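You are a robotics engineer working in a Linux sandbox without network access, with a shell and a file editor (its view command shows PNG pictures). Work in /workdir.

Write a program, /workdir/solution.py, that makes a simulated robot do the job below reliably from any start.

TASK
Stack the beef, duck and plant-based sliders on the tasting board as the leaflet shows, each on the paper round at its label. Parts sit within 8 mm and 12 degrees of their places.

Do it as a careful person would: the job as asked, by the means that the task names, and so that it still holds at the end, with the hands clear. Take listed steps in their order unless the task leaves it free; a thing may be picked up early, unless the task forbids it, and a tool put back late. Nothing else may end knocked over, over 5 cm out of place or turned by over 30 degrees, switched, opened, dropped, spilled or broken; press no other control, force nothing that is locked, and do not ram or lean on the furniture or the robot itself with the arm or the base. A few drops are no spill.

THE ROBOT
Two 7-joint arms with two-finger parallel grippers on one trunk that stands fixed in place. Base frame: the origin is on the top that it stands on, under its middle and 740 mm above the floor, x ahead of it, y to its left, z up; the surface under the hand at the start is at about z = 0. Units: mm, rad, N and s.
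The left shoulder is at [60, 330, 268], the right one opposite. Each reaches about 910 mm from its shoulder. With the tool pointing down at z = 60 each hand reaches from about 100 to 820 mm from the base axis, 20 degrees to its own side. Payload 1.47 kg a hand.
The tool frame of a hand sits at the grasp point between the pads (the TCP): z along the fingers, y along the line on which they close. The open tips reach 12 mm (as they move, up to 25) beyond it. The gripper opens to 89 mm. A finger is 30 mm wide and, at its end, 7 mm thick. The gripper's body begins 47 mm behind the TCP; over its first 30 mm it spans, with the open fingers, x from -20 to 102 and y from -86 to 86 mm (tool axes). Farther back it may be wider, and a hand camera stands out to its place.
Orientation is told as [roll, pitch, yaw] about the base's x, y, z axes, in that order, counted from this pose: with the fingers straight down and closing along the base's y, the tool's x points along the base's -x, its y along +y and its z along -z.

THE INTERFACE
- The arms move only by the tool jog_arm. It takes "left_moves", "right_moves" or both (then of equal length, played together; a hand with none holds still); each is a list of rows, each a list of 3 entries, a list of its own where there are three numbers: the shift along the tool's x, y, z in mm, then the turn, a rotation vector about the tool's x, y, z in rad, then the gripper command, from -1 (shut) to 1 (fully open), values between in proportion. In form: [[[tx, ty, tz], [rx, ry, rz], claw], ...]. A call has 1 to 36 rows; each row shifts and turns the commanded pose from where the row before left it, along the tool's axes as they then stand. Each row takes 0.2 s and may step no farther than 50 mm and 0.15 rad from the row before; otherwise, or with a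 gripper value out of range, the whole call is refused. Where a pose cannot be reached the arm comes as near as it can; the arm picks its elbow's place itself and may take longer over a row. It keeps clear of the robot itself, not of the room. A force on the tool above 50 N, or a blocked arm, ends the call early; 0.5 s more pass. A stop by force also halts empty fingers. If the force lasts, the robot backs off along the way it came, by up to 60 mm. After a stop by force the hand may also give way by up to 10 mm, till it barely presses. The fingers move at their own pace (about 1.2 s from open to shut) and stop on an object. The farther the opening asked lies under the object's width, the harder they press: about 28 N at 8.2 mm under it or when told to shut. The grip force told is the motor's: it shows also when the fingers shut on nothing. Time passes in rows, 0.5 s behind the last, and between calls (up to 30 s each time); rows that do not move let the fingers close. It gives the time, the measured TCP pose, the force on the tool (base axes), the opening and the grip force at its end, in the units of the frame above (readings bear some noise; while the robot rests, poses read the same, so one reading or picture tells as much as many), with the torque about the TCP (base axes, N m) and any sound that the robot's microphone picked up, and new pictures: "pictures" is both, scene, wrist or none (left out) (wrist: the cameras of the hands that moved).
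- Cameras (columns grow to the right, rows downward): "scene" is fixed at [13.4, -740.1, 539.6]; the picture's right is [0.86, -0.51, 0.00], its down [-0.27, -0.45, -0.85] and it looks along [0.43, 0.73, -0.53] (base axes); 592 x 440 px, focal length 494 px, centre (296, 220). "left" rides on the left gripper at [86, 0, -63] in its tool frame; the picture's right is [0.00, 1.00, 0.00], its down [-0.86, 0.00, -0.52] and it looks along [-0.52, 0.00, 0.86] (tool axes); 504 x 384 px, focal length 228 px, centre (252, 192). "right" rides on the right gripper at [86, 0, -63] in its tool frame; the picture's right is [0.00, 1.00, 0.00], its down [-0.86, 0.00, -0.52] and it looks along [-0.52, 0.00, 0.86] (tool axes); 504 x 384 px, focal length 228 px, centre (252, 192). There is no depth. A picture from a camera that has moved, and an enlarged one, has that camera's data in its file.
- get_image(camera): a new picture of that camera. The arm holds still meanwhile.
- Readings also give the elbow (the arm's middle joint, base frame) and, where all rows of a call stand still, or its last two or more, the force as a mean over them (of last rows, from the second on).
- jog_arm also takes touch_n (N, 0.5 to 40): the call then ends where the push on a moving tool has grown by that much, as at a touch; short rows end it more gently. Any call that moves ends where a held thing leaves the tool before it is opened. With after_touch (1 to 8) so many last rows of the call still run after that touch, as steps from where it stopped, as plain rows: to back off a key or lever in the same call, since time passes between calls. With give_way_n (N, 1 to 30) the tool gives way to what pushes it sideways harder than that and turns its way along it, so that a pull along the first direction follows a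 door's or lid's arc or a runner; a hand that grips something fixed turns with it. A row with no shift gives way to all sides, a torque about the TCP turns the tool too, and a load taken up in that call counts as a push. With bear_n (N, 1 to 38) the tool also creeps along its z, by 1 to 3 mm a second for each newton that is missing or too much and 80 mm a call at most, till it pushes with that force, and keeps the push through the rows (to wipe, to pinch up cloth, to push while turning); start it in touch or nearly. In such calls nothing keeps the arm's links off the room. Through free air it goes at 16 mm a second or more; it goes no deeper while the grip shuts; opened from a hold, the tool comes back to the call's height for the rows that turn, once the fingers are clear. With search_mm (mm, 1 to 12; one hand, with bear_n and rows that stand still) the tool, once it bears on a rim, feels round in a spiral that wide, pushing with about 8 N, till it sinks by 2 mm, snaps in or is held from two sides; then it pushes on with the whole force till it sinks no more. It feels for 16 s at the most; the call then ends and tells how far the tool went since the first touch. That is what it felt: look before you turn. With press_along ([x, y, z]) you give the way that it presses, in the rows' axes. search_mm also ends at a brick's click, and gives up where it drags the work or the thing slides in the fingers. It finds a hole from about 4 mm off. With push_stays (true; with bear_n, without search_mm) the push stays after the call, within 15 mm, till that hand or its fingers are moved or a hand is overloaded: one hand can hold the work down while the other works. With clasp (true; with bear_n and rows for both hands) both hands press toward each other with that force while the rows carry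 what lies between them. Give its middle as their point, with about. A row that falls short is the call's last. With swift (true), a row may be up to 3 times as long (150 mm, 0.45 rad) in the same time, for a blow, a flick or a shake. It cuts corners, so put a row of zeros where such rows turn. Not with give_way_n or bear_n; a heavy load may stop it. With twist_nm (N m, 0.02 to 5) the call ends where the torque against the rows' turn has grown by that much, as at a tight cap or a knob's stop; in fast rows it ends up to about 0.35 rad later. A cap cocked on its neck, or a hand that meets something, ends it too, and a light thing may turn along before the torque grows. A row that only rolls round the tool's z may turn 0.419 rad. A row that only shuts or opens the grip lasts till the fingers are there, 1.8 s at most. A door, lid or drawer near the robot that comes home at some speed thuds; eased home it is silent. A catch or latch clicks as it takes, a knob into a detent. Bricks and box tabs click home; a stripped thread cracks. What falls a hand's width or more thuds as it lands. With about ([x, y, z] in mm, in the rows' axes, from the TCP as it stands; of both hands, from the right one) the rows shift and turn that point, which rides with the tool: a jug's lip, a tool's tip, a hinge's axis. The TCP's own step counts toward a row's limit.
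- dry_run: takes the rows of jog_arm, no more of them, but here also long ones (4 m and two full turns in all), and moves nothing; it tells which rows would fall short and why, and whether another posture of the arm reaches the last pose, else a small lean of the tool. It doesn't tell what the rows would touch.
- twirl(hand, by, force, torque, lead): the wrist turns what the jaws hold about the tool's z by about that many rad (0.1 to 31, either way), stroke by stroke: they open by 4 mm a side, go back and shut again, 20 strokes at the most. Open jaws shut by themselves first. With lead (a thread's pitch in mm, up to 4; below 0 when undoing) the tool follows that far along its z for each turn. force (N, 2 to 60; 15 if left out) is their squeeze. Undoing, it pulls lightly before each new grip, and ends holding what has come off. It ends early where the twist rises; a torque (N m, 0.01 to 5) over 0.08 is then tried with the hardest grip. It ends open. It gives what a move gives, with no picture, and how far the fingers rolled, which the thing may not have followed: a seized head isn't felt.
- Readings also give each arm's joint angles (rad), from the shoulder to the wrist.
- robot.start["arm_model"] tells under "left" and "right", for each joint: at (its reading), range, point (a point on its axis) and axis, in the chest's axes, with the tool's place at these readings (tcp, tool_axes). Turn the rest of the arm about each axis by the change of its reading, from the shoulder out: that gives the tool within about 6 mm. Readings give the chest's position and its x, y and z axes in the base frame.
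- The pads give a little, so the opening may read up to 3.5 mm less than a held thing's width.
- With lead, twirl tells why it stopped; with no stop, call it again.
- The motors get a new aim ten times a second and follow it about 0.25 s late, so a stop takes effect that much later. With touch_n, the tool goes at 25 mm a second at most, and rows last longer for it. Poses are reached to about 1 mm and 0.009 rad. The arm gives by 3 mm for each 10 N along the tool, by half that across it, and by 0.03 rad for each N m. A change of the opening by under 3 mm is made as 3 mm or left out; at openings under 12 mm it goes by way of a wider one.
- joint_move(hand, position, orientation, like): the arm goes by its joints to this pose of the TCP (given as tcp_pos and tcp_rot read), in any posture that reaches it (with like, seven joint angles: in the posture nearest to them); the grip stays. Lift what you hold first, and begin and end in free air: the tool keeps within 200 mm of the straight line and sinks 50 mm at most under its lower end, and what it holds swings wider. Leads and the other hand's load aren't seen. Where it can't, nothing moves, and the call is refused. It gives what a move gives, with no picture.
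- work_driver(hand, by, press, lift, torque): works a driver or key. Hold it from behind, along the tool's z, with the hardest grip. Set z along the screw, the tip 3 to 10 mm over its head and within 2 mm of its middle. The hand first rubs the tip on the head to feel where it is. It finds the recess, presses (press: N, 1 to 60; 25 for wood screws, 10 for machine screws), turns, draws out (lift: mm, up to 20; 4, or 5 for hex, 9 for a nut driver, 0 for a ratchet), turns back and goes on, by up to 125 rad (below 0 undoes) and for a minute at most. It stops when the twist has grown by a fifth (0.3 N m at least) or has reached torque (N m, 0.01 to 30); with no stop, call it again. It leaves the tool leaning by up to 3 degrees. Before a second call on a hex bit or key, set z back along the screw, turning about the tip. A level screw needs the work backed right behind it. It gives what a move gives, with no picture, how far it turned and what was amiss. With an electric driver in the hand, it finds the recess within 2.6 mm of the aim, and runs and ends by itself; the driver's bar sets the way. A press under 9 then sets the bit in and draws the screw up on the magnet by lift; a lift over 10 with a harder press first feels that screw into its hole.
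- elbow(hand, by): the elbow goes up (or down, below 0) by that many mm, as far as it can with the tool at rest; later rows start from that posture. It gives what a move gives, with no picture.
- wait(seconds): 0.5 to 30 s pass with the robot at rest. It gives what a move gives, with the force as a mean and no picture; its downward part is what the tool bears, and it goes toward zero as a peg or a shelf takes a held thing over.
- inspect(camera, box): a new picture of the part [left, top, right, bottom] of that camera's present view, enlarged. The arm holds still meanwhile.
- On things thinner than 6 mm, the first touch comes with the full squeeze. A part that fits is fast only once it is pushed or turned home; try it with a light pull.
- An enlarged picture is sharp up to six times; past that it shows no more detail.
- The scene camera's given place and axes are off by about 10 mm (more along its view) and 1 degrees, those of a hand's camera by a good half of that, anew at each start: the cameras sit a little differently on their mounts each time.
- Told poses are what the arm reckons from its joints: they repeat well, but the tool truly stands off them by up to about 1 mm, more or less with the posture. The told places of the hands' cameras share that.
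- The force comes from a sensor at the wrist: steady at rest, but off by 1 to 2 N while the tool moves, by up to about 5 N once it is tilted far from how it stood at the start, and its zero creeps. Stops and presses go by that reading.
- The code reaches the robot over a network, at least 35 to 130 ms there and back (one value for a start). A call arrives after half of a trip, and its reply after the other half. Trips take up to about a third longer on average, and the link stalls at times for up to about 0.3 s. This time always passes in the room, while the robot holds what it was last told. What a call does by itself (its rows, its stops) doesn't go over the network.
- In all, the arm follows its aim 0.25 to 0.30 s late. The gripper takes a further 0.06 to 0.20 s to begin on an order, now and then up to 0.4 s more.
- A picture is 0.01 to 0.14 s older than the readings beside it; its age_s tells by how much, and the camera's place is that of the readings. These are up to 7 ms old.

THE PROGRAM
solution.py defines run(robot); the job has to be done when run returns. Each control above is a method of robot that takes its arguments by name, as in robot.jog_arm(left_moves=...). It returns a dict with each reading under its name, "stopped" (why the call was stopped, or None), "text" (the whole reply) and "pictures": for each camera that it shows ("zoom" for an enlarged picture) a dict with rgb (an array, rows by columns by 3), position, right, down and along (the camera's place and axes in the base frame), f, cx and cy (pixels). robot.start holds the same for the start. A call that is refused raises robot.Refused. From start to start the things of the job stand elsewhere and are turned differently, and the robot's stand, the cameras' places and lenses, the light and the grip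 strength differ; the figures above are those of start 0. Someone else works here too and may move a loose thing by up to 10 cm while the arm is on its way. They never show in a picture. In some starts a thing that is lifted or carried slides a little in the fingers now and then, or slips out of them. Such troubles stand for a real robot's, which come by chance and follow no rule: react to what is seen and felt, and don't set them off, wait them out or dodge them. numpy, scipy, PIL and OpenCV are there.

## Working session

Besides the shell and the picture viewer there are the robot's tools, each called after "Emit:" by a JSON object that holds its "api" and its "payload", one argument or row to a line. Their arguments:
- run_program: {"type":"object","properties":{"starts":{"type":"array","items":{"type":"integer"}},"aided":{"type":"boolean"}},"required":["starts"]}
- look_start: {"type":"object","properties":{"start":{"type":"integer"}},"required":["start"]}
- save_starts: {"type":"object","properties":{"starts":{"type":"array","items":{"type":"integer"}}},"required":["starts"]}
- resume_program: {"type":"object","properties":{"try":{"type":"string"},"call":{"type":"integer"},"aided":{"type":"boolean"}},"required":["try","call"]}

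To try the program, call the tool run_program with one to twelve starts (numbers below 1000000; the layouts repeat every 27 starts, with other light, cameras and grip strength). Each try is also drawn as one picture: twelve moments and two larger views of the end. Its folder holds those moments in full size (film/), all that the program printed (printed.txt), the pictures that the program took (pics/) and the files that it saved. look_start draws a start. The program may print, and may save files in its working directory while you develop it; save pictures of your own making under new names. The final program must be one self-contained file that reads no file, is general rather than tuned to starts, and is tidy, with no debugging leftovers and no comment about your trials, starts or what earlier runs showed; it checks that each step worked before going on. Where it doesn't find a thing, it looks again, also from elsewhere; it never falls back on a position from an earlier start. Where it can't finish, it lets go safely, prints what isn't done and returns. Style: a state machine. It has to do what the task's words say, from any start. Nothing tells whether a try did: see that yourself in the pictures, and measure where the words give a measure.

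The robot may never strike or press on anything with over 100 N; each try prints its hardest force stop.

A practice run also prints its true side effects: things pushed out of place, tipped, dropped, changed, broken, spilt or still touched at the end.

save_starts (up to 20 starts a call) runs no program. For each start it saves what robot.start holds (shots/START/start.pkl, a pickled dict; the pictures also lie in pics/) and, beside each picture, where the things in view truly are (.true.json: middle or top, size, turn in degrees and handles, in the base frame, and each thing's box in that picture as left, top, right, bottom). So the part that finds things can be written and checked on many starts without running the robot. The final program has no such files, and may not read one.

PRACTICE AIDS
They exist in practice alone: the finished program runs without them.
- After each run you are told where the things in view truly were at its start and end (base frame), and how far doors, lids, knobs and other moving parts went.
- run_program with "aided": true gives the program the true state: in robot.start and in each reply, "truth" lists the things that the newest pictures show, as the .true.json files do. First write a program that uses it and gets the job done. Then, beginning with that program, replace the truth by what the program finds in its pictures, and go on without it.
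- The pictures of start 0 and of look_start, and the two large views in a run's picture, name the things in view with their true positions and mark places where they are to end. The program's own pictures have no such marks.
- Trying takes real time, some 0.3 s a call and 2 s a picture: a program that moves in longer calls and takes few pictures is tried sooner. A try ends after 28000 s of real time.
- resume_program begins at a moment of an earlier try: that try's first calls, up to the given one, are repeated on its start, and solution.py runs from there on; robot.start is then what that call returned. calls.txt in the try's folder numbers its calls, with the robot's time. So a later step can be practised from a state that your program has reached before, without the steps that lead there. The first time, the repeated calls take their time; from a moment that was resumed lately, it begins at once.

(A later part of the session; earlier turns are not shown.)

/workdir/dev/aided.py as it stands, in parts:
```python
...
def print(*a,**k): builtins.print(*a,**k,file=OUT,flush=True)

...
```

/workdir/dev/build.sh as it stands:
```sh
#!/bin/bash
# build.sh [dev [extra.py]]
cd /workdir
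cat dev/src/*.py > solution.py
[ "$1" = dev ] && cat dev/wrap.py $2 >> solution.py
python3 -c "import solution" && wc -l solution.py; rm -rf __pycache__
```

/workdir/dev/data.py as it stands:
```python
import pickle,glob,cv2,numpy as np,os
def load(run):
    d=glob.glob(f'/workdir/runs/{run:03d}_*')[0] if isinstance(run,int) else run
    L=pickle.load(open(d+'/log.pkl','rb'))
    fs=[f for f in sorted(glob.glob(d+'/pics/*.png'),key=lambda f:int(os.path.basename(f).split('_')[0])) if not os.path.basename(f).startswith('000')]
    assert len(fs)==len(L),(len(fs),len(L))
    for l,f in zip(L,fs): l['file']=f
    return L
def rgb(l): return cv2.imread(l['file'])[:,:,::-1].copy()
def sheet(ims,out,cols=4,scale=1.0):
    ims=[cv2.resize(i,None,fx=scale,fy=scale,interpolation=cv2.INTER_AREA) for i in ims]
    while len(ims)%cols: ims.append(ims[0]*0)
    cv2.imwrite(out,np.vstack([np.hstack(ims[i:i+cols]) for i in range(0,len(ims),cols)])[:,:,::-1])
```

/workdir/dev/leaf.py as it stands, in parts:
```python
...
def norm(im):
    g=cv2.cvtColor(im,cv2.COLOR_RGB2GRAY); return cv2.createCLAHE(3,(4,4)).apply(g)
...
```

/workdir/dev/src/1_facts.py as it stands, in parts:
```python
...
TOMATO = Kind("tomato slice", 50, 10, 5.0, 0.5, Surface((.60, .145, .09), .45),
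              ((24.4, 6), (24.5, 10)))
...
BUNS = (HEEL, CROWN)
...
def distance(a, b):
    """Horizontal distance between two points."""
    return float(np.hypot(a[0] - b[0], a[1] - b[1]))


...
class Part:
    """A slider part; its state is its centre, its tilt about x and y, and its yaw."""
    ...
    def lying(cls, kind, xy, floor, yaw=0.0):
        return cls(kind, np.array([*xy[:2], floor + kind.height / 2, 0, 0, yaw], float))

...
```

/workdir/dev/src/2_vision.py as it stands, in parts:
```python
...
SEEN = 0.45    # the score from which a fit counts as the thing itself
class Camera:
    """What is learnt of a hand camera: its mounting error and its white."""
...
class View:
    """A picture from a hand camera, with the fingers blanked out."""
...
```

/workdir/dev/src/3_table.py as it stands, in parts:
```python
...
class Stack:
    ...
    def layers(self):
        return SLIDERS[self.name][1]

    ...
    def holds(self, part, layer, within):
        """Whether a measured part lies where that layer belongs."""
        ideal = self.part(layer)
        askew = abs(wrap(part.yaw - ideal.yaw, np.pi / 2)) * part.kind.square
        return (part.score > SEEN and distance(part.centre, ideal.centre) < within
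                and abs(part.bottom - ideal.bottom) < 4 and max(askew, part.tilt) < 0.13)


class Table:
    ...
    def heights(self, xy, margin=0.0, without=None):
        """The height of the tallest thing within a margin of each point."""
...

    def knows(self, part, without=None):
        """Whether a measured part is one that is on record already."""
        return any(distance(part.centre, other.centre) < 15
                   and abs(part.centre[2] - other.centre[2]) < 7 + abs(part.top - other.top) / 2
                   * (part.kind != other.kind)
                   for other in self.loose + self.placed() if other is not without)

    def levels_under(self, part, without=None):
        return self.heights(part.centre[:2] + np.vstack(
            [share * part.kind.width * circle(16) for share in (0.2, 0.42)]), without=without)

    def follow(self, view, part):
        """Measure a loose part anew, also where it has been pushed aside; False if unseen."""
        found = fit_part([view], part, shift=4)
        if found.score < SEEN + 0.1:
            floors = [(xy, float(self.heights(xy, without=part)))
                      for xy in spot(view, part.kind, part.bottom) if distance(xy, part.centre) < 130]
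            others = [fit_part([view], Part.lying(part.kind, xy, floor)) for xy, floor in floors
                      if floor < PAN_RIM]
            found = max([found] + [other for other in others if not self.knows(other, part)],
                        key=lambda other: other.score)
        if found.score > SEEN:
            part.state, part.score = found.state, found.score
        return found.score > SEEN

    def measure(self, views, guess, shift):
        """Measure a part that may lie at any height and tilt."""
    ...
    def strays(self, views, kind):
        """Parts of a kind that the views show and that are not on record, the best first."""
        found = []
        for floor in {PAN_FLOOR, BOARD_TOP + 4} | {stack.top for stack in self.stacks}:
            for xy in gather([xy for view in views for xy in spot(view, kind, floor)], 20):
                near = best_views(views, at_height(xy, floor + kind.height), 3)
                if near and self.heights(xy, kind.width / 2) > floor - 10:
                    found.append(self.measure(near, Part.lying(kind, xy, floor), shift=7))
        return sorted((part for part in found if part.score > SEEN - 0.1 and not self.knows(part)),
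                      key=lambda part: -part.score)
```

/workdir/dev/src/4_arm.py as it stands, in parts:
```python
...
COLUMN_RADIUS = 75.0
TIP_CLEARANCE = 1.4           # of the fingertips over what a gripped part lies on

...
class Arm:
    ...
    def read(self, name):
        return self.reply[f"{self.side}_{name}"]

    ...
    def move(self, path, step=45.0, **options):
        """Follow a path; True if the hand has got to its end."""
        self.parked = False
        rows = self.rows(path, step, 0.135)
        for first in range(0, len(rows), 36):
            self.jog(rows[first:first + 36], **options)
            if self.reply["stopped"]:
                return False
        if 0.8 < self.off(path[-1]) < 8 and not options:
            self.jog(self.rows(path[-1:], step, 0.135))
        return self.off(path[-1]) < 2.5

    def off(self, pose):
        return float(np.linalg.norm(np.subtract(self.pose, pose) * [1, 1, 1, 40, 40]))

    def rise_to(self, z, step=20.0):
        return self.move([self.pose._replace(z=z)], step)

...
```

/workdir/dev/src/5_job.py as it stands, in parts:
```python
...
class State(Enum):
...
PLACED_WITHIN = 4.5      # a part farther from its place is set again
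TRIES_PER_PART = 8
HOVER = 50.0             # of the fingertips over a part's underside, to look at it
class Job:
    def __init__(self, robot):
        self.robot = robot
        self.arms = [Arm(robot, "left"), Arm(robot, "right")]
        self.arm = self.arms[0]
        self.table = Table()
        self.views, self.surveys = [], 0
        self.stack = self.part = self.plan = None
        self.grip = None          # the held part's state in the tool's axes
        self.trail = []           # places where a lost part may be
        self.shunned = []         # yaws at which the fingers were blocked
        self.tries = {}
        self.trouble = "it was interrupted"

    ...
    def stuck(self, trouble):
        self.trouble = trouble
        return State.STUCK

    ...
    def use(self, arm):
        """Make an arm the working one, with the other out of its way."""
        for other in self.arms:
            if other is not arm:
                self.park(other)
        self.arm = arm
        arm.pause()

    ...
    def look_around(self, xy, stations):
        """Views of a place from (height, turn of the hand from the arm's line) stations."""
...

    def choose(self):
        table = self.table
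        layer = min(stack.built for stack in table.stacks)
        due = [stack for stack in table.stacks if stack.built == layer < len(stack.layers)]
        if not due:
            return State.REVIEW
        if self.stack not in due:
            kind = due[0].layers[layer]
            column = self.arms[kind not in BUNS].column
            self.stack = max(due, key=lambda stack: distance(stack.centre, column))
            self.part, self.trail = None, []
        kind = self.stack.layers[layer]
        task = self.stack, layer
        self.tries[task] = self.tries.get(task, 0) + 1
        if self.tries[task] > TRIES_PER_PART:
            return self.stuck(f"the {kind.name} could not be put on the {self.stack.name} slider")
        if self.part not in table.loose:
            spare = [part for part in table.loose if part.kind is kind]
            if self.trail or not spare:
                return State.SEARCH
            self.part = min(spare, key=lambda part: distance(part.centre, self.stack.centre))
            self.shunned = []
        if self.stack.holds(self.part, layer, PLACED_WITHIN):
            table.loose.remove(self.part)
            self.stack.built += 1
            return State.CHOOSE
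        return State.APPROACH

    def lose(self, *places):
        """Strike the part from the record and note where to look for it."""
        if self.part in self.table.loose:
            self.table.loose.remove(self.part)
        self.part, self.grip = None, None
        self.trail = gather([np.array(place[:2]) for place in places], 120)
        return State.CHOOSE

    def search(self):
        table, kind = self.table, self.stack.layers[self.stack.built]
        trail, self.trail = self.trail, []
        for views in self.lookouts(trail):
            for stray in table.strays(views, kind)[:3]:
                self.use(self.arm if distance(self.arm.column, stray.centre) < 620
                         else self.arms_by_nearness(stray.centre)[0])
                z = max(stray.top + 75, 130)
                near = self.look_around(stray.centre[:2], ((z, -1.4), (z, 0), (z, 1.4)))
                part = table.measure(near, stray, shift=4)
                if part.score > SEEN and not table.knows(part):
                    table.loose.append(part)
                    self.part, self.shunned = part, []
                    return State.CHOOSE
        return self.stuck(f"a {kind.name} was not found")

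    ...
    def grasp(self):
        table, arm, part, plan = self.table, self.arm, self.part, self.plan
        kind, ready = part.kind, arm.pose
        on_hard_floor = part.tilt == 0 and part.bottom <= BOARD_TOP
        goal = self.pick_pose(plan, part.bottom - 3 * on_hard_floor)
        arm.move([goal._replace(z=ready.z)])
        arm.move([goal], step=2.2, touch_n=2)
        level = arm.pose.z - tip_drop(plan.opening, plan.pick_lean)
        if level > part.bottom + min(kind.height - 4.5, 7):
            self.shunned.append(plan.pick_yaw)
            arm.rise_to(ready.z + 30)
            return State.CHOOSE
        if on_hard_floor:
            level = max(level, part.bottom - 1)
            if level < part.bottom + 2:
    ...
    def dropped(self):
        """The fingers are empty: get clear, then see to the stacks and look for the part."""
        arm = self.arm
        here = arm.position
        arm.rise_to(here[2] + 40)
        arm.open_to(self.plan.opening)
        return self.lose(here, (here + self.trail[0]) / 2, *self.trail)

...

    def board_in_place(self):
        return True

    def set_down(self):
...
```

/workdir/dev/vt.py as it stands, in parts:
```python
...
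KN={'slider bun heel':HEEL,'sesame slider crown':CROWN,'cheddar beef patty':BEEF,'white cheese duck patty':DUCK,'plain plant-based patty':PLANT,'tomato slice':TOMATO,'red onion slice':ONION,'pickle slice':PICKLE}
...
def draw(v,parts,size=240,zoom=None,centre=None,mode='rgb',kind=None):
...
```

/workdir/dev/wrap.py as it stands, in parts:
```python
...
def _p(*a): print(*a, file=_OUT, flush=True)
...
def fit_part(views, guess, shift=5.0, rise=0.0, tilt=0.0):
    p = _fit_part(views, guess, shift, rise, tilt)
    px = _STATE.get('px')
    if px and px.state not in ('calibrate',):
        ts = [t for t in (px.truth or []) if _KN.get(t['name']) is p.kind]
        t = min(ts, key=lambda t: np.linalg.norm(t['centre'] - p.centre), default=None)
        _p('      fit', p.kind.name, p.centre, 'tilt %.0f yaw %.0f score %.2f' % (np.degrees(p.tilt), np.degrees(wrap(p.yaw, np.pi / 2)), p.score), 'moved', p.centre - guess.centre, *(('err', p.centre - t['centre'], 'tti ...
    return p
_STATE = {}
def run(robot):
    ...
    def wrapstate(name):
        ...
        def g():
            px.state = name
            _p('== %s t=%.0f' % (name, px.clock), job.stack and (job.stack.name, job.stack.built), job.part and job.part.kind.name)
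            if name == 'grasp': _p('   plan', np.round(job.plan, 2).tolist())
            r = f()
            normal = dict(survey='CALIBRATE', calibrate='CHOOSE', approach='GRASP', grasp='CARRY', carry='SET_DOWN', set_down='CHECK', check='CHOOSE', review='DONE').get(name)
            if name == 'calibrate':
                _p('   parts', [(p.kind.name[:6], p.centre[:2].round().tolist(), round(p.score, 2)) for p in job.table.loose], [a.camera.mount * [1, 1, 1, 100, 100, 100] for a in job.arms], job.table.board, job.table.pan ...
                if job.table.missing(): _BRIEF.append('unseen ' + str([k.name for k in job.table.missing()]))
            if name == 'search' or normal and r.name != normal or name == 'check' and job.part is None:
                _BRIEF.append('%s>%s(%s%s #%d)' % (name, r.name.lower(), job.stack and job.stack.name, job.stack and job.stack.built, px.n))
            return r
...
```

```bash
cd /workdir/dev; python3 - <<'E'
import re
def sub(f,a,b,n=1):
    s=open(f).read(); assert s.count(a)>=1,(f,a); open(f,'w').write(s.replace(a,b,n))
J='src/5_job.py';A='src/4_arm.py';T='src/3_table.py'
sub(A,"TIP_CLEARANCE = 1.4 ","TIP_CLEARANCE = 1.9 ")
sub(A,"if 0.8 < self.off(path[-1]) < 8 and not options:","if 1.9 < self.off(path[-1]) < 8 and not options:")
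sub(A,"return self.off(path[-1]) < 2.5","return self.off(path[-1]) < 3")
sub(J,"""        self.trail = []           # places""","""        self.sag = 0.0            # how far it has slid down in the fingers
        self.view = None          # the latest view of it there
        self.shaken = False       # whether something has fallen since the stacks were measured
        self.trail = []           # places""")
s=open(J).read()
a=s.index("    def choose(self):"); b=s.index("    def lose(self")
s=s[:a]+'''    def choose(self):
        table = self.table
        if self.stack is None:
            layer = min(stack.built for stack in table.stacks)
            due = [stack for stack in table.stacks if stack.built == layer < len(stack.layers)]
            if not due:
                return State.REVIEW
            column = self.arms[due[0].layers[layer] not in BUNS].column
            self.stack = max(due, key=lambda stack: distance(stack.centre, column))
        stack = self.stack
        kind, task = stack.layers[stack.built], (stack, stack.built)
        self.tries[task] = self.tries.get(task, 0) + 1
        if self.tries[task] > TRIES_PER_PART:
            return self.stuck(f"the {kind.name} could not be put on the {stack.name} slider")
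        if self.part not in table.loose:
            spare = [part for part in table.loose if part.kind is kind]
            if self.trail or not spare:
                return State.SEARCH
            self.part = min(spare, key=lambda part: distance(part.centre, stack.centre))
        if stack.holds(self.part, stack.built, PLACED_WITHIN):
            table.loose.remove(self.part)
            return self.advance()
        return State.APPROACH

    def advance(self):
        """The part lies on its stack."""
        self.stack.built += 1
        self.stack = self.part = None
        self.trail, self.shunned = [], []
        return State.REVIEW if self.shaken else State.CHOOSE

'''+s[b:]
s=s.replace('''                if part.score > SEEN and not table.knows(part):
                    table.loose.append(part)
                    self.part, self.shunned = part, []
                    return State.CHOOSE
''','''                if part.score > SEEN and not table.knows(near, part):
                    table.loose.append(part)
                    self.part, self.shunned = part, []
                    return State.CHOOSE
        if any(part.kind is kind for part in table.loose):
            return State.CHOOSE
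''')
s=s.replace('''        stack.built += 1
        return State.CHOOSE

    def review(self):
        return State.DONE
''','''        return self.advance()

    def review(self):
        table = self.table
        self.shaken = False
        self.use(self.arm)
        for stack in sorted(table.stacks, key=lambda stack: distance(stack.centre, self.arm.position)):
            if not stack.built:
                continue
            z = stack.top + 75
            views = self.look_around(stack.centre, ((z, -0.8), (z, 0.8)))
            part = table.measure(views, stack.part(stack.built - 1), 4, stack)
            if not stack.holds(part, stack.built - 1, KEPT_WITHIN):
                stack.built -= 1
                self.stack, self.shaken = stack, True
                return self.lose(stack.centre)
        finished = all(stack.built == len(stack.layers) for stack in table.stacks)
        return State.DONE if finished else State.CHOOSE
''')
s=s.replace("TRIES_PER_PART = 8","KEPT_WITHIN = 6.0        # the same, for one that was in its place before\nTRIES_PER_PART = 8")
s=s.replace('''        arm.move([goal._replace(z=ready.z)])
''','''        if arm.off(goal._replace(z=ready.z)) > 1.9:
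            arm.move([goal._replace(z=ready.z)])
''')
s=s.replace('''        here = arm.position
        arm.rise_to(here[2] + 40)''','''        here, self.shaken = arm.position, True
        arm.rise_to(here[2] + 40)''')
s=s.replace('''    def board_in_place(self):
        return True''','''    def board_in_place(self):
        fit_board([self.view], self.table.board, 3)
        return True''')
s=s.replace('''part = table.measure(views, stack.part(stack.built - 1), 4, stack)''','''part = fit_part(views, stack.part(stack.built - 1), shift=4, rise=3, tilt=0.05)''')
open(J,'w').write(s)
s=open(T).read()
a=s.index("    def knows(self"); b=s.index("    def levels_under")
s=s[:a]+'''    def knows(self, views, part, without=None):
        """Whether what was taken for a part is rather one that is on record already."""
        tops = [stack.part(stack.built - 1) for stack in self.stacks if stack.built]
        return any(fit_part(views, other, shift=3).score > part.score - 0.08
                   for other in self.loose + tops
                   if other is not without and distance(part.centre, other.centre) < 25)

'''+s[b:]
s=s.replace("if not self.knows(other, part)]","if not self.knows([view], other, part)]")
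a=s.index("                if near and self.heights(xy, kind.width / 2) > floor - 10:")
s=s[:a]+'''                if near and self.heights(xy, kind.width / 2) > floor - 10:
                    part = self.measure(near, Part.lying(kind, xy, floor), shift=7)
                    if part.score > SEEN - 0.1 and not self.knows(near, part):
                        found.append(part)
        return sorted(found, key=lambda part: -part.score)
'''
open(T,'w').write(s)
s=open('wrap.py').read()
s=s.replace("_STATE = {}","""_fit_board = fit_board
def fit_board(views, board, shift):
    b, sc = _fit_board(views, board, shift)
    _p('      board', b.centre - board.centre, 'yaw %.1f score %.2f' % (np.degrees(b.yaw - board.yaw), sc))
    return b, sc
_STATE = {}""")
s=s.replace("check='CHOOSE', review='DONE')","check='CHOOSE', review='DONE')").replace("or name == 'check' and job.part is None:","or name == 'check' and job.trail:")
open('wrap.py','w').write(s)
E
./build.sh dev
```

```text
1458 solution.py
```

Emit:
{"api": "run_program", "payload": {
  "starts": [0],
  "aided": true
}}

```text
start 0: the program ran to its end; ended at 735 s after 568 calls; force stops 0; side effects: none; picture: runs/015_start0/film.png
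truly, at the start (base frame, mm): tasting board middle [334.0, 68.0, 8.0], turned -11.0 degrees; slider bun heel middle [274.0, 427.0, 12.0], turned -77.0 degrees; cheddar beef patty middle [245.0, -197.0, 10.0], turned -87.0 degrees; cheddar beef patty middle [338.0, -363.0, 10.0], turned -87.0 degrees; pickle slice middle [253.0, -367.0, 9.0], turned -87.0 degrees; sesame slider crown middle [357.0, 446.0, 18.0], turned -77.0 degrees; slider bun heel middle [292.0, 344.0, 12.0], turned -77.0 degrees; white cheese duck patty middle [419.0, -275.0, 11.0], turned -87.0 degrees; tomato slice middle [330.0, -194.0, 9.0], turned -87.0 degrees; red onion slice middle [334.0, -278.0, 9.0], turned -87.0 degrees; sesame slider crown middle [375.0, 363.0, 18.0], turned -77.0 degrees; slider bun heel middle [310.0, 261.0, 12.0], turned -77.0 degrees; tomato slice middle [423.0, -359.0, 9.0], turned -87.0 degrees; plain plant-based patty middle [249.0, -282.0, 11.0], turned -87.0 degrees; pickle slice middle [415.0, -190.0, 9.0], turned -87.0 degrees; sesame slider crown middle [393.0, 280.0, 18.0], turned -77.0 degrees
truly, at the end (base frame, mm): tasting board middle [334.0, 68.0, 8.0], turned -11.0 degrees; slider bun heel middle [243.0, 99.0, 24.0], turned -87.0 degrees; cheddar beef patty middle [244.0, 99.0, 37.0], turned -13.0 degrees; cheddar beef patty middle [244.0, 100.0, 48.0], turned -101.0 degrees; pickle slice middle [245.0, 99.0, 58.0], turned -10.0 degrees; sesame slider crown middle [244.0, 100.0, 77.0], turned -87.0 degrees; slider bun heel middle [337.0, 83.0, 24.0], turned -102.0 degrees; white cheese duck patty middle [337.0, 81.0, 38.0], turned -101.0 degrees; tomato slice middle [337.0, 80.0, 50.0], turned -75.0 degrees; red onion slice middle [337.0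, 82.0, 59.0], turned -64.0 degrees; sesame slider crown middle [337.0, 82.0, 78.0], turned -102.0 degrees; slider bun heel middle [431.0, 66.0, 24.0], turned -95.0 degrees; tomato slice middle [431.0, 63.0, 37.0], turned -81.0 degrees; plain plant-based patty middle [431.0, 65.0, 49.0], turned -51.0 degrees; pickle slice middle [432.0, 65.0, 60.0], turned -101.0 degrees; sesame slider crown middle [430.0, 65.0, 79.0], turned -113.0 degrees
The three sliders are stacked.
t=735 calls=568 cpu=31 unseen ['tomato slice'] check>choose(beef1 #201) search>choose(beef1 #212) search>choose(duck2 #287) check>choose(duck2 #320) search>choose(duck2 #331) approach>choose(plant3 #389)
```

View /workdir/runs/015_start0/film.png

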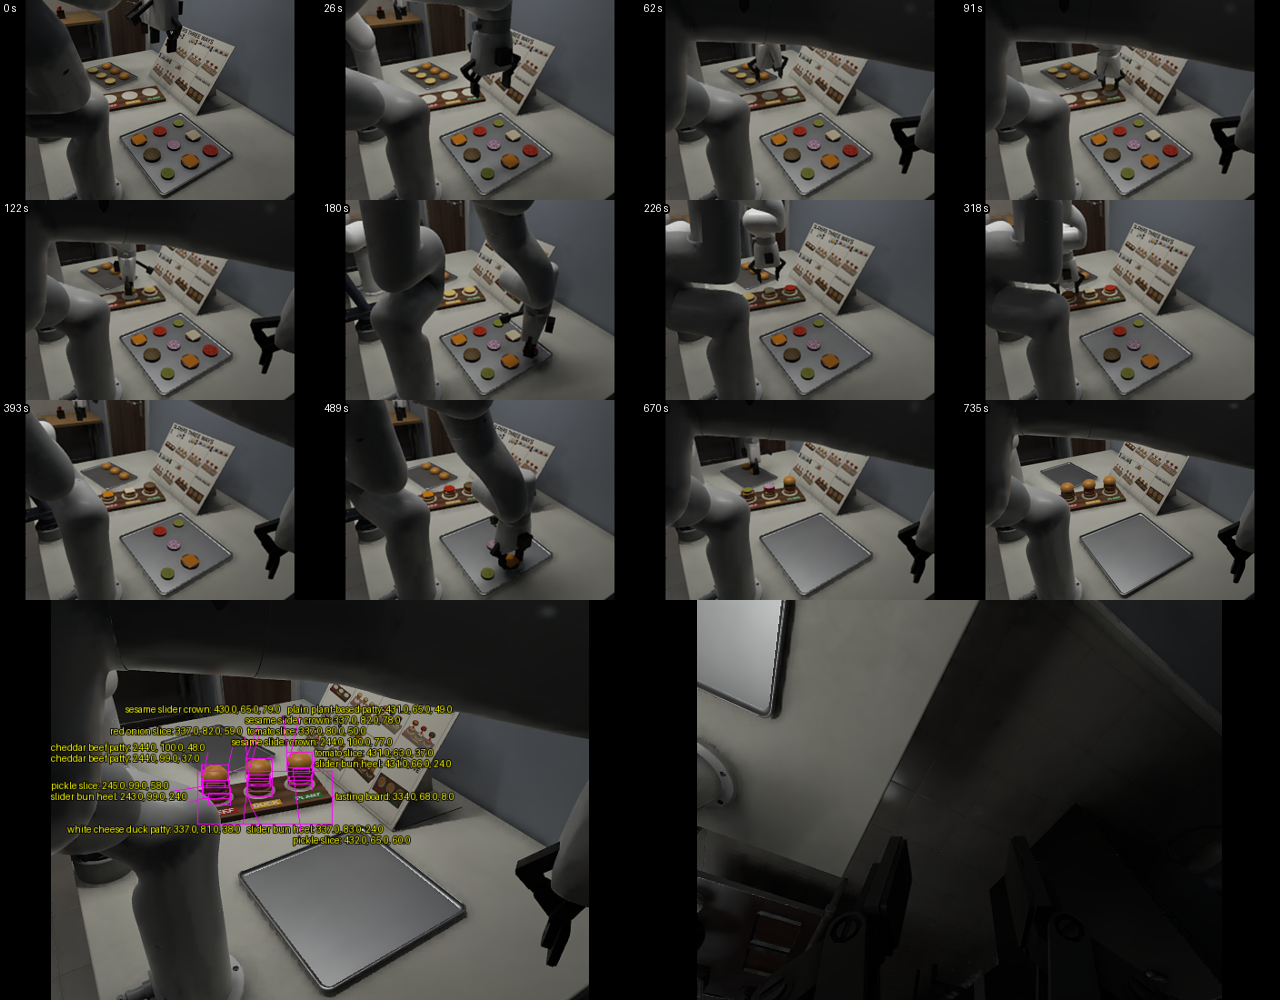

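```bash
cd /workdir; cat > dev/seg.sh <<'E'
#!/bin/bash
# seg.sh run from to  : log lines between call numbers
f=$(ls -d /workdir/runs/$1* | head -1)/out.txt
awk -v a=$2 -v b=$3 '/^   #/{n=substr($1,2)+0} n>=a&&n<=b' $f | sed -E 's/ j \[[^]]*\]//; s/ +/ /g' | cut -c1-${4:-170}
E
chmod +x dev/seg.sh; dev/seg.sh 015 178 212 | grep -v "wait"; grep board runs/015_start0/out.txt | cut -c1-60 | tail -15
```

```text
 #181 jog_a r3 [ 245.2 -197.5 48.6] rot [0.0, 0.01, -3.03] w 55.6 ff 2.5 F [ 0.7 -0.5 -0.6] 
 #182 look 48
 fit cheddar beef patty [ 244.3 -198.7 28.3] tilt 0 yaw 3 score 0.78 moved [-1.3 -1.5 -1.1] err [-0.7 -0.7 -0.7] ttilt 0
== carry t=248 ('beef', 1) cheddar beef patty
 #183 jog_a r21 [244. 98.5 73. ] rot [-0.0, 0.0, -1.69] w 54.9 ff 0.0 F [ 0.7 -0.2 0. ] 
 #184 look 49
 fit cheddar beef patty [255.3 91. 56.7] tilt 0 yaw 21 score 0.61 moved [11.5 -7.9 2.9] err [ 4.3 54. 34.7] ttilt 0
 board [0.4 0.7] yaw -0.6 score 0.40
== set_down t=256 ('beef', 1) cheddar beef patty
 #188 jog_a r2 [242.8 98.4 63. ] rot [-0.0, 0.0, -1.69] w 54.9 ff 0.1 F [ 1. -1. 0.] 
 #189 jog_a r4 [243.9 99. 57.4] rot [0.0, -0.0, -1.69] w 54.9 ff 0.1 F [ 0.6 -0.5 -0.4] 
 #190 look 50
 fit cheddar beef patty [244.1 103.7 37.5] tilt 0 yaw -15 score 0.36 moved [0.5 4.3 0. ] err [-6.9 66.7 15.5] ttilt 0
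 #191 jog_a r2 [244.3 98.5 62.2] rot [-0.0, 0.0, -1.69] w 54.9 ff 0.1 F [ 0.5 -0.6 -0.3] 
 #192 jog_a r2 [243.7 95. 64.2] rot [0.0, 0.0, -1.61] w 54.9 ff 0.1 F [ 0.5 -1. 0. ] 
 #193 jog_a r5 [243.2 94. 57.7] rot [0.0, -0.0, -1.61] w 54.9 ff 0.1 F [ 0.7 -0.9 -0.5] 
 #194 look 51
 fit cheddar beef patty [248.3 104.3 37.5] tilt 0 yaw 20 score 0.36 moved [5.4 5.6 0. ] err [-2.7 67.3 15.5] ttilt 0
 #195 jog_a r2 [243. 94. 62.2] rot [0.0, 0.0, -1.61] w 54.9 ff 0.1 F [ 0.5 -1. 0.1] 
 #196 jog_a r5 [238.5 89.8 64.6] rot [-0.01, -0.0, -2.13] w 54.9 ff 0.0 F [ 0.9 -0.5 -0.6] 
 #197 jog_a r5 [238. 89.3 57.8] rot [0.0, -0.0, -2.13] w 54.9 ff 0.1 F [ 0.8 -0.9 -0.2] 
 #198 look 52
 fit cheddar beef patty [249.1 100.8 37.5] tilt 0 yaw -10 score 0.34 moved [5.9 2.4 0. ] err [-1.9 63.8 15.5] ttilt 0
 #199 jog_a r1 [237.9 89.2 57.8] rot [0.0, -0.0, -2.13] w 66.0 ff 0.1 F [ 0.9 -0.9 -0.1] 
 #200 jog_a r4 [237.7 89.2 108.3] rot [0.0, -0.0, -2.13] w 66.0 ff 0.1 F [ 0.5 -0.9 -0.2] 
== check t=270 ('beef', 1) cheddar beef patty
 #201 look 53
 fit cheddar beef patty [248.5 95.7 37.5] tilt 0 yaw 3 score 0.31 moved [ 5.3 -3.2 0. ] err [-2.5 58.7 15.5] ttilt 0
== choose t=270 ('beef', 1) None
== search t=270 ('beef', 1) None
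 #202 jog_a r10 [242.9 99.1 199.8] rot [-0.0, 0.0, -2.97] w 66.0 ff 0.1 F [ 0.4 -0.6 -0.2] 
 #203 look 54
 #204 jog_a r19 [243.5 99.4 199.3] rot [-0.0, 0.0, -0.98] w 66.0 ff 0.1 F [ 0.6 -0.7 -0.2] 
 #205 look 55
 fit cheddar beef patty [250.6 37.4 22. ] tilt 2 yaw -31 score 0.81 moved [ -1.1 -6.5 -15.5] err [-0.4 0.4 0. ] ttilt 0
 fit cheddar beef patty [250.6 37.2 21.7] tilt 2 yaw -31 score 0.81 moved [-0. -0.1 -0.3] err [-0.4 0.2 -0.3] ttilt 0
 fit cheddar beef patty [250.6 37. 21.5] tilt 0 yaw -29 score 0.81 moved [ 0. -0.2 0. ] err [-0.4 -0. -0.5] ttilt 0
 fit cheddar beef patty [337.7 26.8 14.8] tilt 8 yaw -7 score 0.33 moved [-10.3 -8.7 -22.7] err [ 86.7 -10.2 -7.2] ttilt 0
 fit cheddar beef patty [337.9 26.2 13.6] tilt 8 yaw -9 score 0.33 moved [ 0.2 -0.7 -1.2] err [ 86.9 -10.8 -8.4] ttilt 0
 fit cheddar beef patty [438.6 101.4 24.4] tilt 47 yaw 8 score 0.39 moved [ 6.6 -0.2 -13.1] err [187.6 64.4 2.4] ttilt 0
 fit cheddar beef patty [438.7 101.7 24.2] tilt 50 yaw 8 score 0.39 moved [ 0.1 0.3 -0.1] err [187.7 64.7 2.2] ttilt 0
 fit cheddar beef patty [366. 116.6 45.5] tilt 39 yaw -16 score 0.45 moved [0. 3. 8.] err [115. 79.6 23.5] ttilt 0
 fit cheddar beef patty [365.9 116.7 46.6] tilt 40 yaw -17 score 0.45 moved [-0.1 0.2 1. ] err [114.9 79.7 24.6] ttilt 0
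 fit cheddar beef patty [250.6 37.1 21.5] tilt 2 yaw -31 score 0.81 moved [ 1.6 5.4 12. ] err [-0.4 0.1 -0.5] ttilt 0
 fit cheddar beef patty [250.6 37.2 21.6] tilt 2 yaw -30 score 0.81 moved [-0. 0.1 0.2] err [-0.4 0.2 -0.4] ttilt 0
 fit cheddar beef patty [250.6 37. 21.5] tilt 0 yaw -30 score 0.81 moved [ 0. -0.2 0. ] err [-0.4 0. -0.5] ttilt 0
 fit cheddar beef patty [385.5 273. 24.3] tilt 34 yaw -24 score 0.64 moved [-4.5 -2.4 14.8] err [134.5 236. 2.3] ttilt 0
 fit cheddar beef patty [385.1 272.7 25. ] tilt 35 yaw -24 score 0.64 moved [-0.4 -0.3 0.7] err [134.1 235.7 3. ] ttilt 0
 fit bun crown [393.8 279.8 18. ] tilt 0 yaw 0 score 0.79 moved [0.4 0.3 0. ] err [ 0.8 -0.2 0. ] ttilt 0
 fit cheddar beef patty [465.5 93. 0.5] tilt 39 yaw 3 score 0.41 moved [ 0.5 -2.3 -9. ] err [214.5 56. -21.5] ttilt 0
 fit cheddar beef patty [465.9 92.9 0.2] tilt 39 yaw 3 score 0.41 moved [ 0.3 -0.1 -0.3] err [214.9 55.9 -21.8] ttilt 0
 fit cheddar beef patty [387.5 108.2 16. ] tilt 30 yaw -15 score 0.44 moved [-2.5 3.9 6.5] err [136.5 71.2 -6. ] ttilt 0
 fit cheddar beef patty [387.2 108.4 16.6] tilt 31 yaw -15 score 0.44 moved [-0.3 0.2 0.6] err [136.2 71.4 -5.4] ttilt 0
 fit cheddar beef patty [359.5 21.9 11.4] tilt 30 yaw 7 score 0.44 moved [-9.5 1.6 1.9] err [108.5 -15.1 -10.6] ttilt 0
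 fit cheddar beef patty [359.3 22.1 11.8] tilt 30 yaw 7 score 0.44 moved [-0.2 0.2 0.3] err [108.3 -14.9 -10.2] ttilt 0
 fit cheddar beef patty [250.6 37.2 21.8] tilt 2 yaw -30 score 0.81 moved [ 0.1 -1.8 -3.7] err [-0.4 0.2 -0.2] ttilt 0
 fit cheddar beef patty [250.6 37.2 21.7] tilt 2 yaw -30 score 0.81 moved [ 0. -0. -0.] err [-0.4 0.2 -0.3] ttilt 0
 fit cheddar beef patty [250.6 37. 21.5] tilt 0 yaw -29 score 0.81 moved [ 0. -0.3 0. ] err [-0.4 -0. -0.5] ttilt 0
 fit cheddar beef patty [379.7 270.4 31. ] tilt 28 yaw -25 score 0.64 moved [ 1.7 -0.3 5.5] err [128.7 233.4 9. ] ttilt 0
 fit cheddar beef patty [379.5 270.4 31. ] tilt 28 yaw -24 score 0.64 moved [-0.2 0. 0. ] err [128.5 233.4 9. ] ttilt 0
 fit bun crown [393.8 279.8 18. ] tilt 0 yaw 0 score 0.79 moved [0.4 0.3 0. ] err [ 0.8 -0.2 0. ] ttilt 0
 fit cheddar beef patty [379.4 21.1 17.6] tilt 11 yaw -5 score 0.35 moved [22.4 -9.7 -7.9] err [128.4 -15.9 -4.4] ttilt 0
 fit cheddar beef patty [379.6 20.6 17.3] tilt 13 yaw -3 score 0.35 moved [ 0.2 -0.4 -0.3] err [128.6 -16.4 -4.7] ttilt 0
 fit cheddar beef patty [373.7 24.1 21.5] tilt 0 yaw -11 score 0.33 moved [-5.8 3.4 0. ] err [122.7 -12.9 -0.5] ttilt 0
 fit cheddar beef patty [448. 98.5 16.1] tilt 47 yaw 8 score 0.40 moved [ 1. -1.2 -9.4] err [197. 61.5 -5.9] ttilt 0
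 fit cheddar beef patty [448.5 98.4 15.8] tilt 47 yaw 8 score 0.40 moved [ 0.5 -0.1 -0.3] err [197.5 61.4 -6.2] ttilt 0
 fit cheddar beef patty [376.7 112.2 29.7] tilt 34 yaw -15 score 0.44 moved [-1.3 3.4 4.2] err [125.7 75.2 7.7] ttilt 0
 fit cheddar beef patty [376.4 112.3 30.3] tilt 34 yaw -16 score 0.44 moved [-0.4 0.2 0.6] err [125.4 75.3 8.3] ttilt 0
 fit cheddar beef patty [337.7 42.2 43.9] tilt 23 yaw 2 score 0.33 moved [-1.3 -1.4 -3.6] err [86.7 5.2 21.9] ttilt 0
 fit cheddar beef patty [337.9 42. 43.8] tilt 23 yaw 2 score 0.33 moved [ 0.2 -0.1 -0.1] err [86.9 5. 21.8] ttilt 0
 fit cheddar beef patty [402.4 100.5 57.6] tilt 12 yaw -12 score 0.34 moved [-20.6 -6. 10.1] err [151.4 63.5 35.6] ttilt 0
 fit cheddar beef patty [401.9 100.9 58.1] tilt 12 yaw -12 score 0.34 moved [-0.6 0.4 0.6] err [150.9 63.9 36.1] ttilt 0
 fit cheddar beef patty [357.7 109.3 66.5] tilt 17 yaw -8 score 0.36 moved [-2.3 -6.2 19. ] err [106.7 72.3 44.5] ttilt 0
 fit cheddar beef patty [357.7 109.3 67.9] tilt 12 yaw -11 score 0.36 moved [-0.1 -0. 1.4] err [106.7 72.3 45.9] ttilt 0
 fit cheddar beef patty [320.4 46.3 46.1] tilt 18 yaw -15 score 0.32 moved [-15.6 1.5 -4.4] err [69.4 9.3 24.1] ttilt 0
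 fit cheddar beef patty [320.2 46.3 46.1] tilt 17 yaw -14 score 0.32 moved [-0.1 0. 0.1] err [69.2 9.3 24.1] ttilt 0
 fit cheddar beef patty [411.2 101. 47.8] tilt 55 yaw 32 score 0.44 moved [-8.8 -6.7 -2.7] err [160.2 64. 25.8] ttilt 0
 fit cheddar beef patty [411.3 101. 47.7] tilt 55 yaw 32 score 0.44 moved [ 0.1 -0. -0. ] err [160.3 64. 25.7] ttilt 0
 fit cheddar beef patty [355.7 109.9 70.3] tilt 13 yaw -10 score 0.36 moved [-1.3 -6.8 19.8] err [104.7 72.9 48.3] ttilt 0
 fit cheddar beef patty [354.7 110. 71.5] tilt 14 yaw -11 score 0.36 moved [-0.9 0.1 1.1] err [103.7 73. 49.5] ttilt 0
 #207 jog_a r5 [250.7 36.3 130.9] rot [-0.0, 0.0, -0.65] w 66.0 ff 0.0 F [ 0.7 -0.9 0.1] 
 #208 look 56
 #209 jog_a r14 [250.7 37.7 129.6] rot [0.0, 0.0, -2.04] w 66.0 ff 0.0 F [ 0.4 -0.8 0.2] 
 #210 look 57
 #211 jog_a r14 [250.5 37.2 128.8] rot [-0.0, 0.0, 2.83] w 66.0 ff 0.0 F [ 0.7 -0.5 -0.2] 
 #212 look 58
 fit cheddar beef patty [250.6 36.7 21.9] tilt 1 yaw -31 score 0.80 moved [-0. -0.3 0.4] err [-0.4 -0.3 -0.1] ttilt 0
 fit cheddar beef patty [250.6 36.7 21.8] tilt 1 yaw -31 score 0.80 moved [ 0. -0. -0.1] err [-0.4 -0.3 -0.2] ttilt 0
 fit cheddar beef patty [250.7 36.6 21.5] tilt 0 yaw -30 score 0.80 moved [ 0.1 -0.1 0. ] err [-0.3 -0.4 -0.5] ttilt 0
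== choose t=294 ('beef', 1) cheddar beef patty
== approach t=294 ('beef', 1) cheddar beef patty
      board [-0.3  0.1] yaw 0.0 score 0.41
      board [-0.   0.8] yaw 0.1 score 0.42
      board [ 1.2 -0.4] yaw -0.0 score 0.34
      board [0.4 0.7] yaw -0.6 score 0.40
      board [0.7 0.5] yaw -0.7 score 0.40
      board [0.3 1.6] yaw 0.0 score 0.38
      board [-0.4  1.5] yaw 0.2 score 0.36
      board [-0.8  1.7] yaw 0.2 score 0.36
      board [0.9 1.6] yaw 0.2 score 0.35
      board [0.  1.4] yaw -0.2 score 0.37
      board [-0.4  1.1] yaw 0.2 score 0.36
      board [-0.4  1.4] yaw 0.3 score 0.33
      board [ 0.1 -0.8] yaw -0.1 score 0.44
      board [-0.5  0.1] yaw -0.3 score 0.33
      board [ 0.4 -0.3] yaw -0.1 score 0.38
```

```bash
cd /workdir; dev/seg.sh 015 300 320 | grep -v "wait" | cut -c1-150; echo; dev/seg.sh 015 384 392 | cut -c1-150
```

```text
 #300 jog_a r9 [ 332. -193.5 24.6] rot [0.0, 0.0, -2.51] w 62.0 ff 0.1 F [ 0.6 -1.4 1.4] stopped in row 9 (right hand): the force on the tool changed 
 #301 jog_a r1 [ 332.1 -192.7 29.8] rot [0.0, 0.0, -2.52] w 61.6 ff 0.0 F [ 0.1 -1.5 -0.1] 
 #302 jog_a r1 [ 332.5 -192.3 30.5] rot [0.0, 0.0, -2.52] w 45.6 ff 1.8 F [-0.1 -1.4 0.7] 
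 #306 jog_a r3 [ 332.2 -193.2 50.5] rot [0.0, 0.0, -2.52] w 45.6 ff 0.8 F [ 0.1 -1.5 -0.3] 
 #307 look 84
 fit tomato slice [ 331.4 -195.2 27.6] tilt 0 yaw 0 score 0.79 moved [-0.6 -1.2 -1.3] err [ 1.4 -0.2 -1.4] ttilt 0
== carry t=413 ('duck', 2) tomato slice
 #308 jog_a r20 [337.6 82.7 84.3] rot [0.0, -0.01, -2.3] w 45.6 ff 1.8 F [ 0.4 -1.1 -0.6] 
 #309 jog_a r1 [336.3 84.1 87.2] rot [0.0, 0.0, -2.3] w 45.6 ff 1.5 F [ 0.5 -1.1 -0.1] 
 #310 look 85
 fit tomato slice [328.4 76.1 58.2] tilt 0 yaw 12 score 0.80 moved [-7.8 -7.1 -7.3] err [-6.6 -5.9 -7.8] ttilt 0
 board [-0.4 1.5] yaw 0.2 score 0.36
== set_down t=419 ('duck', 2) tomato slice
 #311 jog_a r2 [336.7 83. 83.8] rot [0.0, 0.0, -2.3] w 45.6 ff 1.2 F [ 0.2 -1.3 -0.6] 
 #312 jog_a r5 [336.9 81.1 77.1] rot [0.0, 0.0, -2.3] w 45.6 ff 2.0 F [ 0.8 -1.4 -0.9] 
 #313 look 86
 fit tomato slice [331.6 73.5 50. ] tilt 0 yaw 12 score 0.75 moved [-5.2 -6.7 0. ] err [-4.4 -5.5 -5. ] ttilt 0
 #314 jog_a r2 [336.8 81.3 82.5] rot [0.0, 0.0, -2.3] w 45.6 ff 1.4 F [ 0.3 -1.7 -0.7] 
 #315 jog_a r2 [342.5 89.2 83.2] rot [0.0, 0.0, -2.3] w 45.6 ff 0.8 F [ 0.6 -1.1 -0.7] 
 #316 jog_a r4 [341.7 89.4 78. ] rot [0.0, 0.0, -2.3] w 45.6 ff 1.1 F [ 0.2 -1. -0.6] 
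 #317 look 87
 fit tomato slice [334.7 82.4 50. ] tilt 0 yaw 12 score 0.78 moved [-1.2 0.2 0. ] err [-6.3 -4.6 -6. ] ttilt 0
 #318 jog_a r1 [342.8 88.8 77.8] rot [0.0, 0.0, -2.3] w 60.5 ff 0.1 F [ 0.3 -1.1 -0.2] 
 #319 jog_a r4 [342.5 88.8 128.6] rot [0.0, 0.0, -2.3] w 60.5 ff 0.1 F [ 0.8 -1. 0.1] 
== check t=428 ('duck', 2) tomato slice
 #320 look 88
 fit tomato slice [340.8 88.5 50. ] tilt 0 yaw -10 score 0.76 moved [4.2 6.8 0. ] err [0.8 0.5 0. ] ttilt 0
== choose t=428 ('duck', 2) None
== search t=428 ('duck', 2) None

 #384 jog_a r1 [243.4 99.1 117.6] rot [-0.0, 0.0, -1.8] w 51.6 ff 0.1 F [ 0.6 -1.6 0.3] 
 #385 jog_a r11 [ 414.5 -189.3 76.9] rot [-0.0, -0.0, -1.99] w 51.6 ff 0.1 F [ 0.7 -0.6 0.4] 
 #386 look 106
 fit pickle slice [ 416.5 -188. 8.5] tilt 0 yaw 0 score 0.01 moved [1.6 0.5 0. ] err [ 75.5 -16. -0.5] ttilt 0
 fit pickle slice [ 364.3 -177.5 8.5] tilt 0 yaw 0 score 0.86 moved [ 0.3 -0.4 0. ] err [23.3 -5.5 -0.5] ttilt 0
 #387 jog_a r2 [ 413.9 -188.6 102.7] rot [0.0, -0.0, -1.99] w 51.6 ff 0.0 F [ 0.4 -0.7 0. ] 
 #388 look 107
 fit pickle slice [ 348.3 -172. 8.5] tilt 0 yaw 0 score 0.50 moved [-16. 5.4 0. ] err [ 9.3 -1. -0.5] ttilt 0
 fit pickle slice [ 340.4 -170.9 8.5] tilt 0 yaw 0 score 0.83 moved [ 1.5 -0.6 0. ] err [ 1.4 0.1 -0.5] ttilt 0
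 #389 look 108
 fit pickle slice [ 340.2 -171.1 8.5] tilt 0 yaw 0 score 0.83 moved [-0.2 -0.2 0. ] err [ 1.2 -0.1 -0.5] ttilt 0
== choose t=511 ('plant', 3) pickle slice
== approach t=511 ('plant', 3) pickle slice
 #390 wait r [ 414.1 -188.6 102.6] rot [0.0, -0.0, -1.99] w 51.6 ff 0.0 F [ 0.3 -0.9 0. ] 
 #392 jog_a r4 [ 340.4 -170.4 76.8] rot [0.0, 0.0, -1.79] w 51.6 ff 0.1 F [ 0.7 -0.9 0.5] 
```

```bash
cd /workdir/dev; cat vt.py
```

```text
import sys,types,time; sys.path.insert(0,'/workdir/dev')
from data import *
src=''.join(open(f).read() for f in sorted(glob.glob('/workdir/dev/src/[12]_*.py')))
exec(compile(src,'sol','exec'))
np.set_printoptions(precision=1,suppress=True,linewidth=200)
RUNS=sorted(glob.glob('/workdir/runs/013_*'))+['/workdir/runs/012_start0']
KN={'slider bun heel':HEEL,'sesame slider crown':CROWN,'cheddar beef patty':BEEF,'white cheese duck patty':DUCK,'plain plant-based patty':PLANT,'tomato slice':TOMATO,'red onion slice':ONION,'pickle slice':PICKLE}
SH=dict(heel=HEEL,crown=CROWN,cheddar=BEEF,duck=DUCK,plant=PLANT,tomato=TOMATO,onion=ONION,pickle=PICKLE)
def mkview(l,cams): return View(dict(l['cam'],rgb=rgb(l)),cams[l['side']],l['pos'],l['axes'],l['width'])
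def setup(run,verbose=False):
    L=load(run); cams=dict(left=Camera(),right=Camera())
    V=[mkview(l,cams) for l in L[:12]]; t0=time.time()
    b=find_board([v for v,l in zip(V,L) if l['tag']=='survey'])
    tb=[t for l in L[:12] for t in l['truth'] if t['name']=='tasting board'][0]
    r=calibrate(V,b); names=read_labels(V,b)
    if verbose: print(run[-7:],r,names,b.centre-tb['centre'][:2],'%.1f'%np.degrees(wrap(b.yaw-np.radians(tb['yaw']))),cams['left'].white,'%.1fs'%(time.time()-t0),[len(spot_rounds(v)) for v in V],'fit',[(np.round(f.centre-b.centre,1),round(s,2)) for f,s in [fit_board(V,b,3)]])
    return L,cams,V,b
if __name__=='__main__':
    out={}
    for run in RUNS:
        L,cams,V,b=setup(run,True); out[run]=({k:(c.mount,c.white) for k,c in cams.items()},(b.centre,b.yaw))
    pickle.dump(out,open('/workdir/dev/cal2.pkl','wb'))
def quick(run):
    c,b=pickle.load(open('/workdir/dev/cal2.pkl','rb'))[run]; cams={}
    for k in c: cams[k]=Camera(); cams[k].mount,cams[k].white=c[k]
    return load(run),cams,Slab(*b,BOARD_SIZE)
def draw(v,parts,size=240,zoom=None,centre=None,mode='rgb',kind=None):
    c=v.project(parts[0][0].centre if centre is None else centre); d=np.linalg.norm((parts[0][0].centre if centre is None else centre)-v.position)
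    z=zoom or size/(95*228/d)
    M=np.array([[z,0,size/2-z*c[0]],[0,z,size/2-z*c[1]]])
    im=cv2.warpAffine(np.nan_to_num(v.image),M,(size,size))
    if mode=='like': im=np.repeat(likeness(im,parts[0][0].kind.top)[...,None],3,2)
    else: im=np.clip(im*1.3,0,1)**.7
    im=(im*255).astype(np.uint8).copy()
    for p,col in parts:
        R=rotations(p.state[None])[0]; e=outline(p.kind,(p.centre-v.position)@R)
        for q in v.project(p.centre+e[0]@R.T)@M[:,:2].T+M[:,2]: cv2.circle(im,tuple(int(round(x)) for x in q),1,col,-1)
    return im
def truepart(l,k):
    ts=[t for t in l['truth'] if KN.get(t['name']) is k]
    if not ts: return None
    t=min(ts,key=lambda t:np.linalg.norm(np.array(t['centre'])-l['pos']))
    if np.linalg.norm((np.array(t['centre'])-l['pos'])[:2])>40 or t['tilt']>6: return None
    return Part.lying(k,t['centre'],t['foot_top_z'][0],np.radians(t['yaw']))
```

```bash
cd /workdir/dev; cat >> vt.py <<'E'
def lv(l):
    c=Camera(); c.mount,c.white=l['mount'],l['white']
    return View(dict(l['cam'],rgb=rgb(l)),c,l['pos'],l['axes'],l['width'])
def tpart(l,k,near=None):
    ts=[t for t in l['truth'] if KN.get(t['name']) is k]
    t=min(ts,key=lambda t:np.linalg.norm(np.array(t['centre'])-(l['pos'] if near is None else near)))
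    return Part(k,np.r_[t['centre'],0,0,np.radians(t['yaw'])])
E
cat > t1.py <<'E'
from vt import *
L=load(15); ims=[]
for i in (84,85,86,87):
    l=L[i]; v=lv(l); t=tpart(l,TOMATO); f=fit_part([v],t,3,3.5); print(f.centre-t.centre,f.score,fit_part([v],t,.5).score)
    ims.append(draw(v,[(t,(0,255,0)),(f,(0,0,255))],size=320))
sheet(ims,'/workdir/view/a.png')
E
python3 t1.py
```

```text
[-1.9 -2.1 -4.1] 0.7814739340843647 0.7645311447775186
[ 1.1 -0.1 -1.8] 0.7522235717417365 0.7220343366982259
[1.6 1.8 0.8] 0.7657538918778282 0.7440574863727301
[-7.1 -6.6 -8. ] 0.7783732641130122 0.7305410330149528
```

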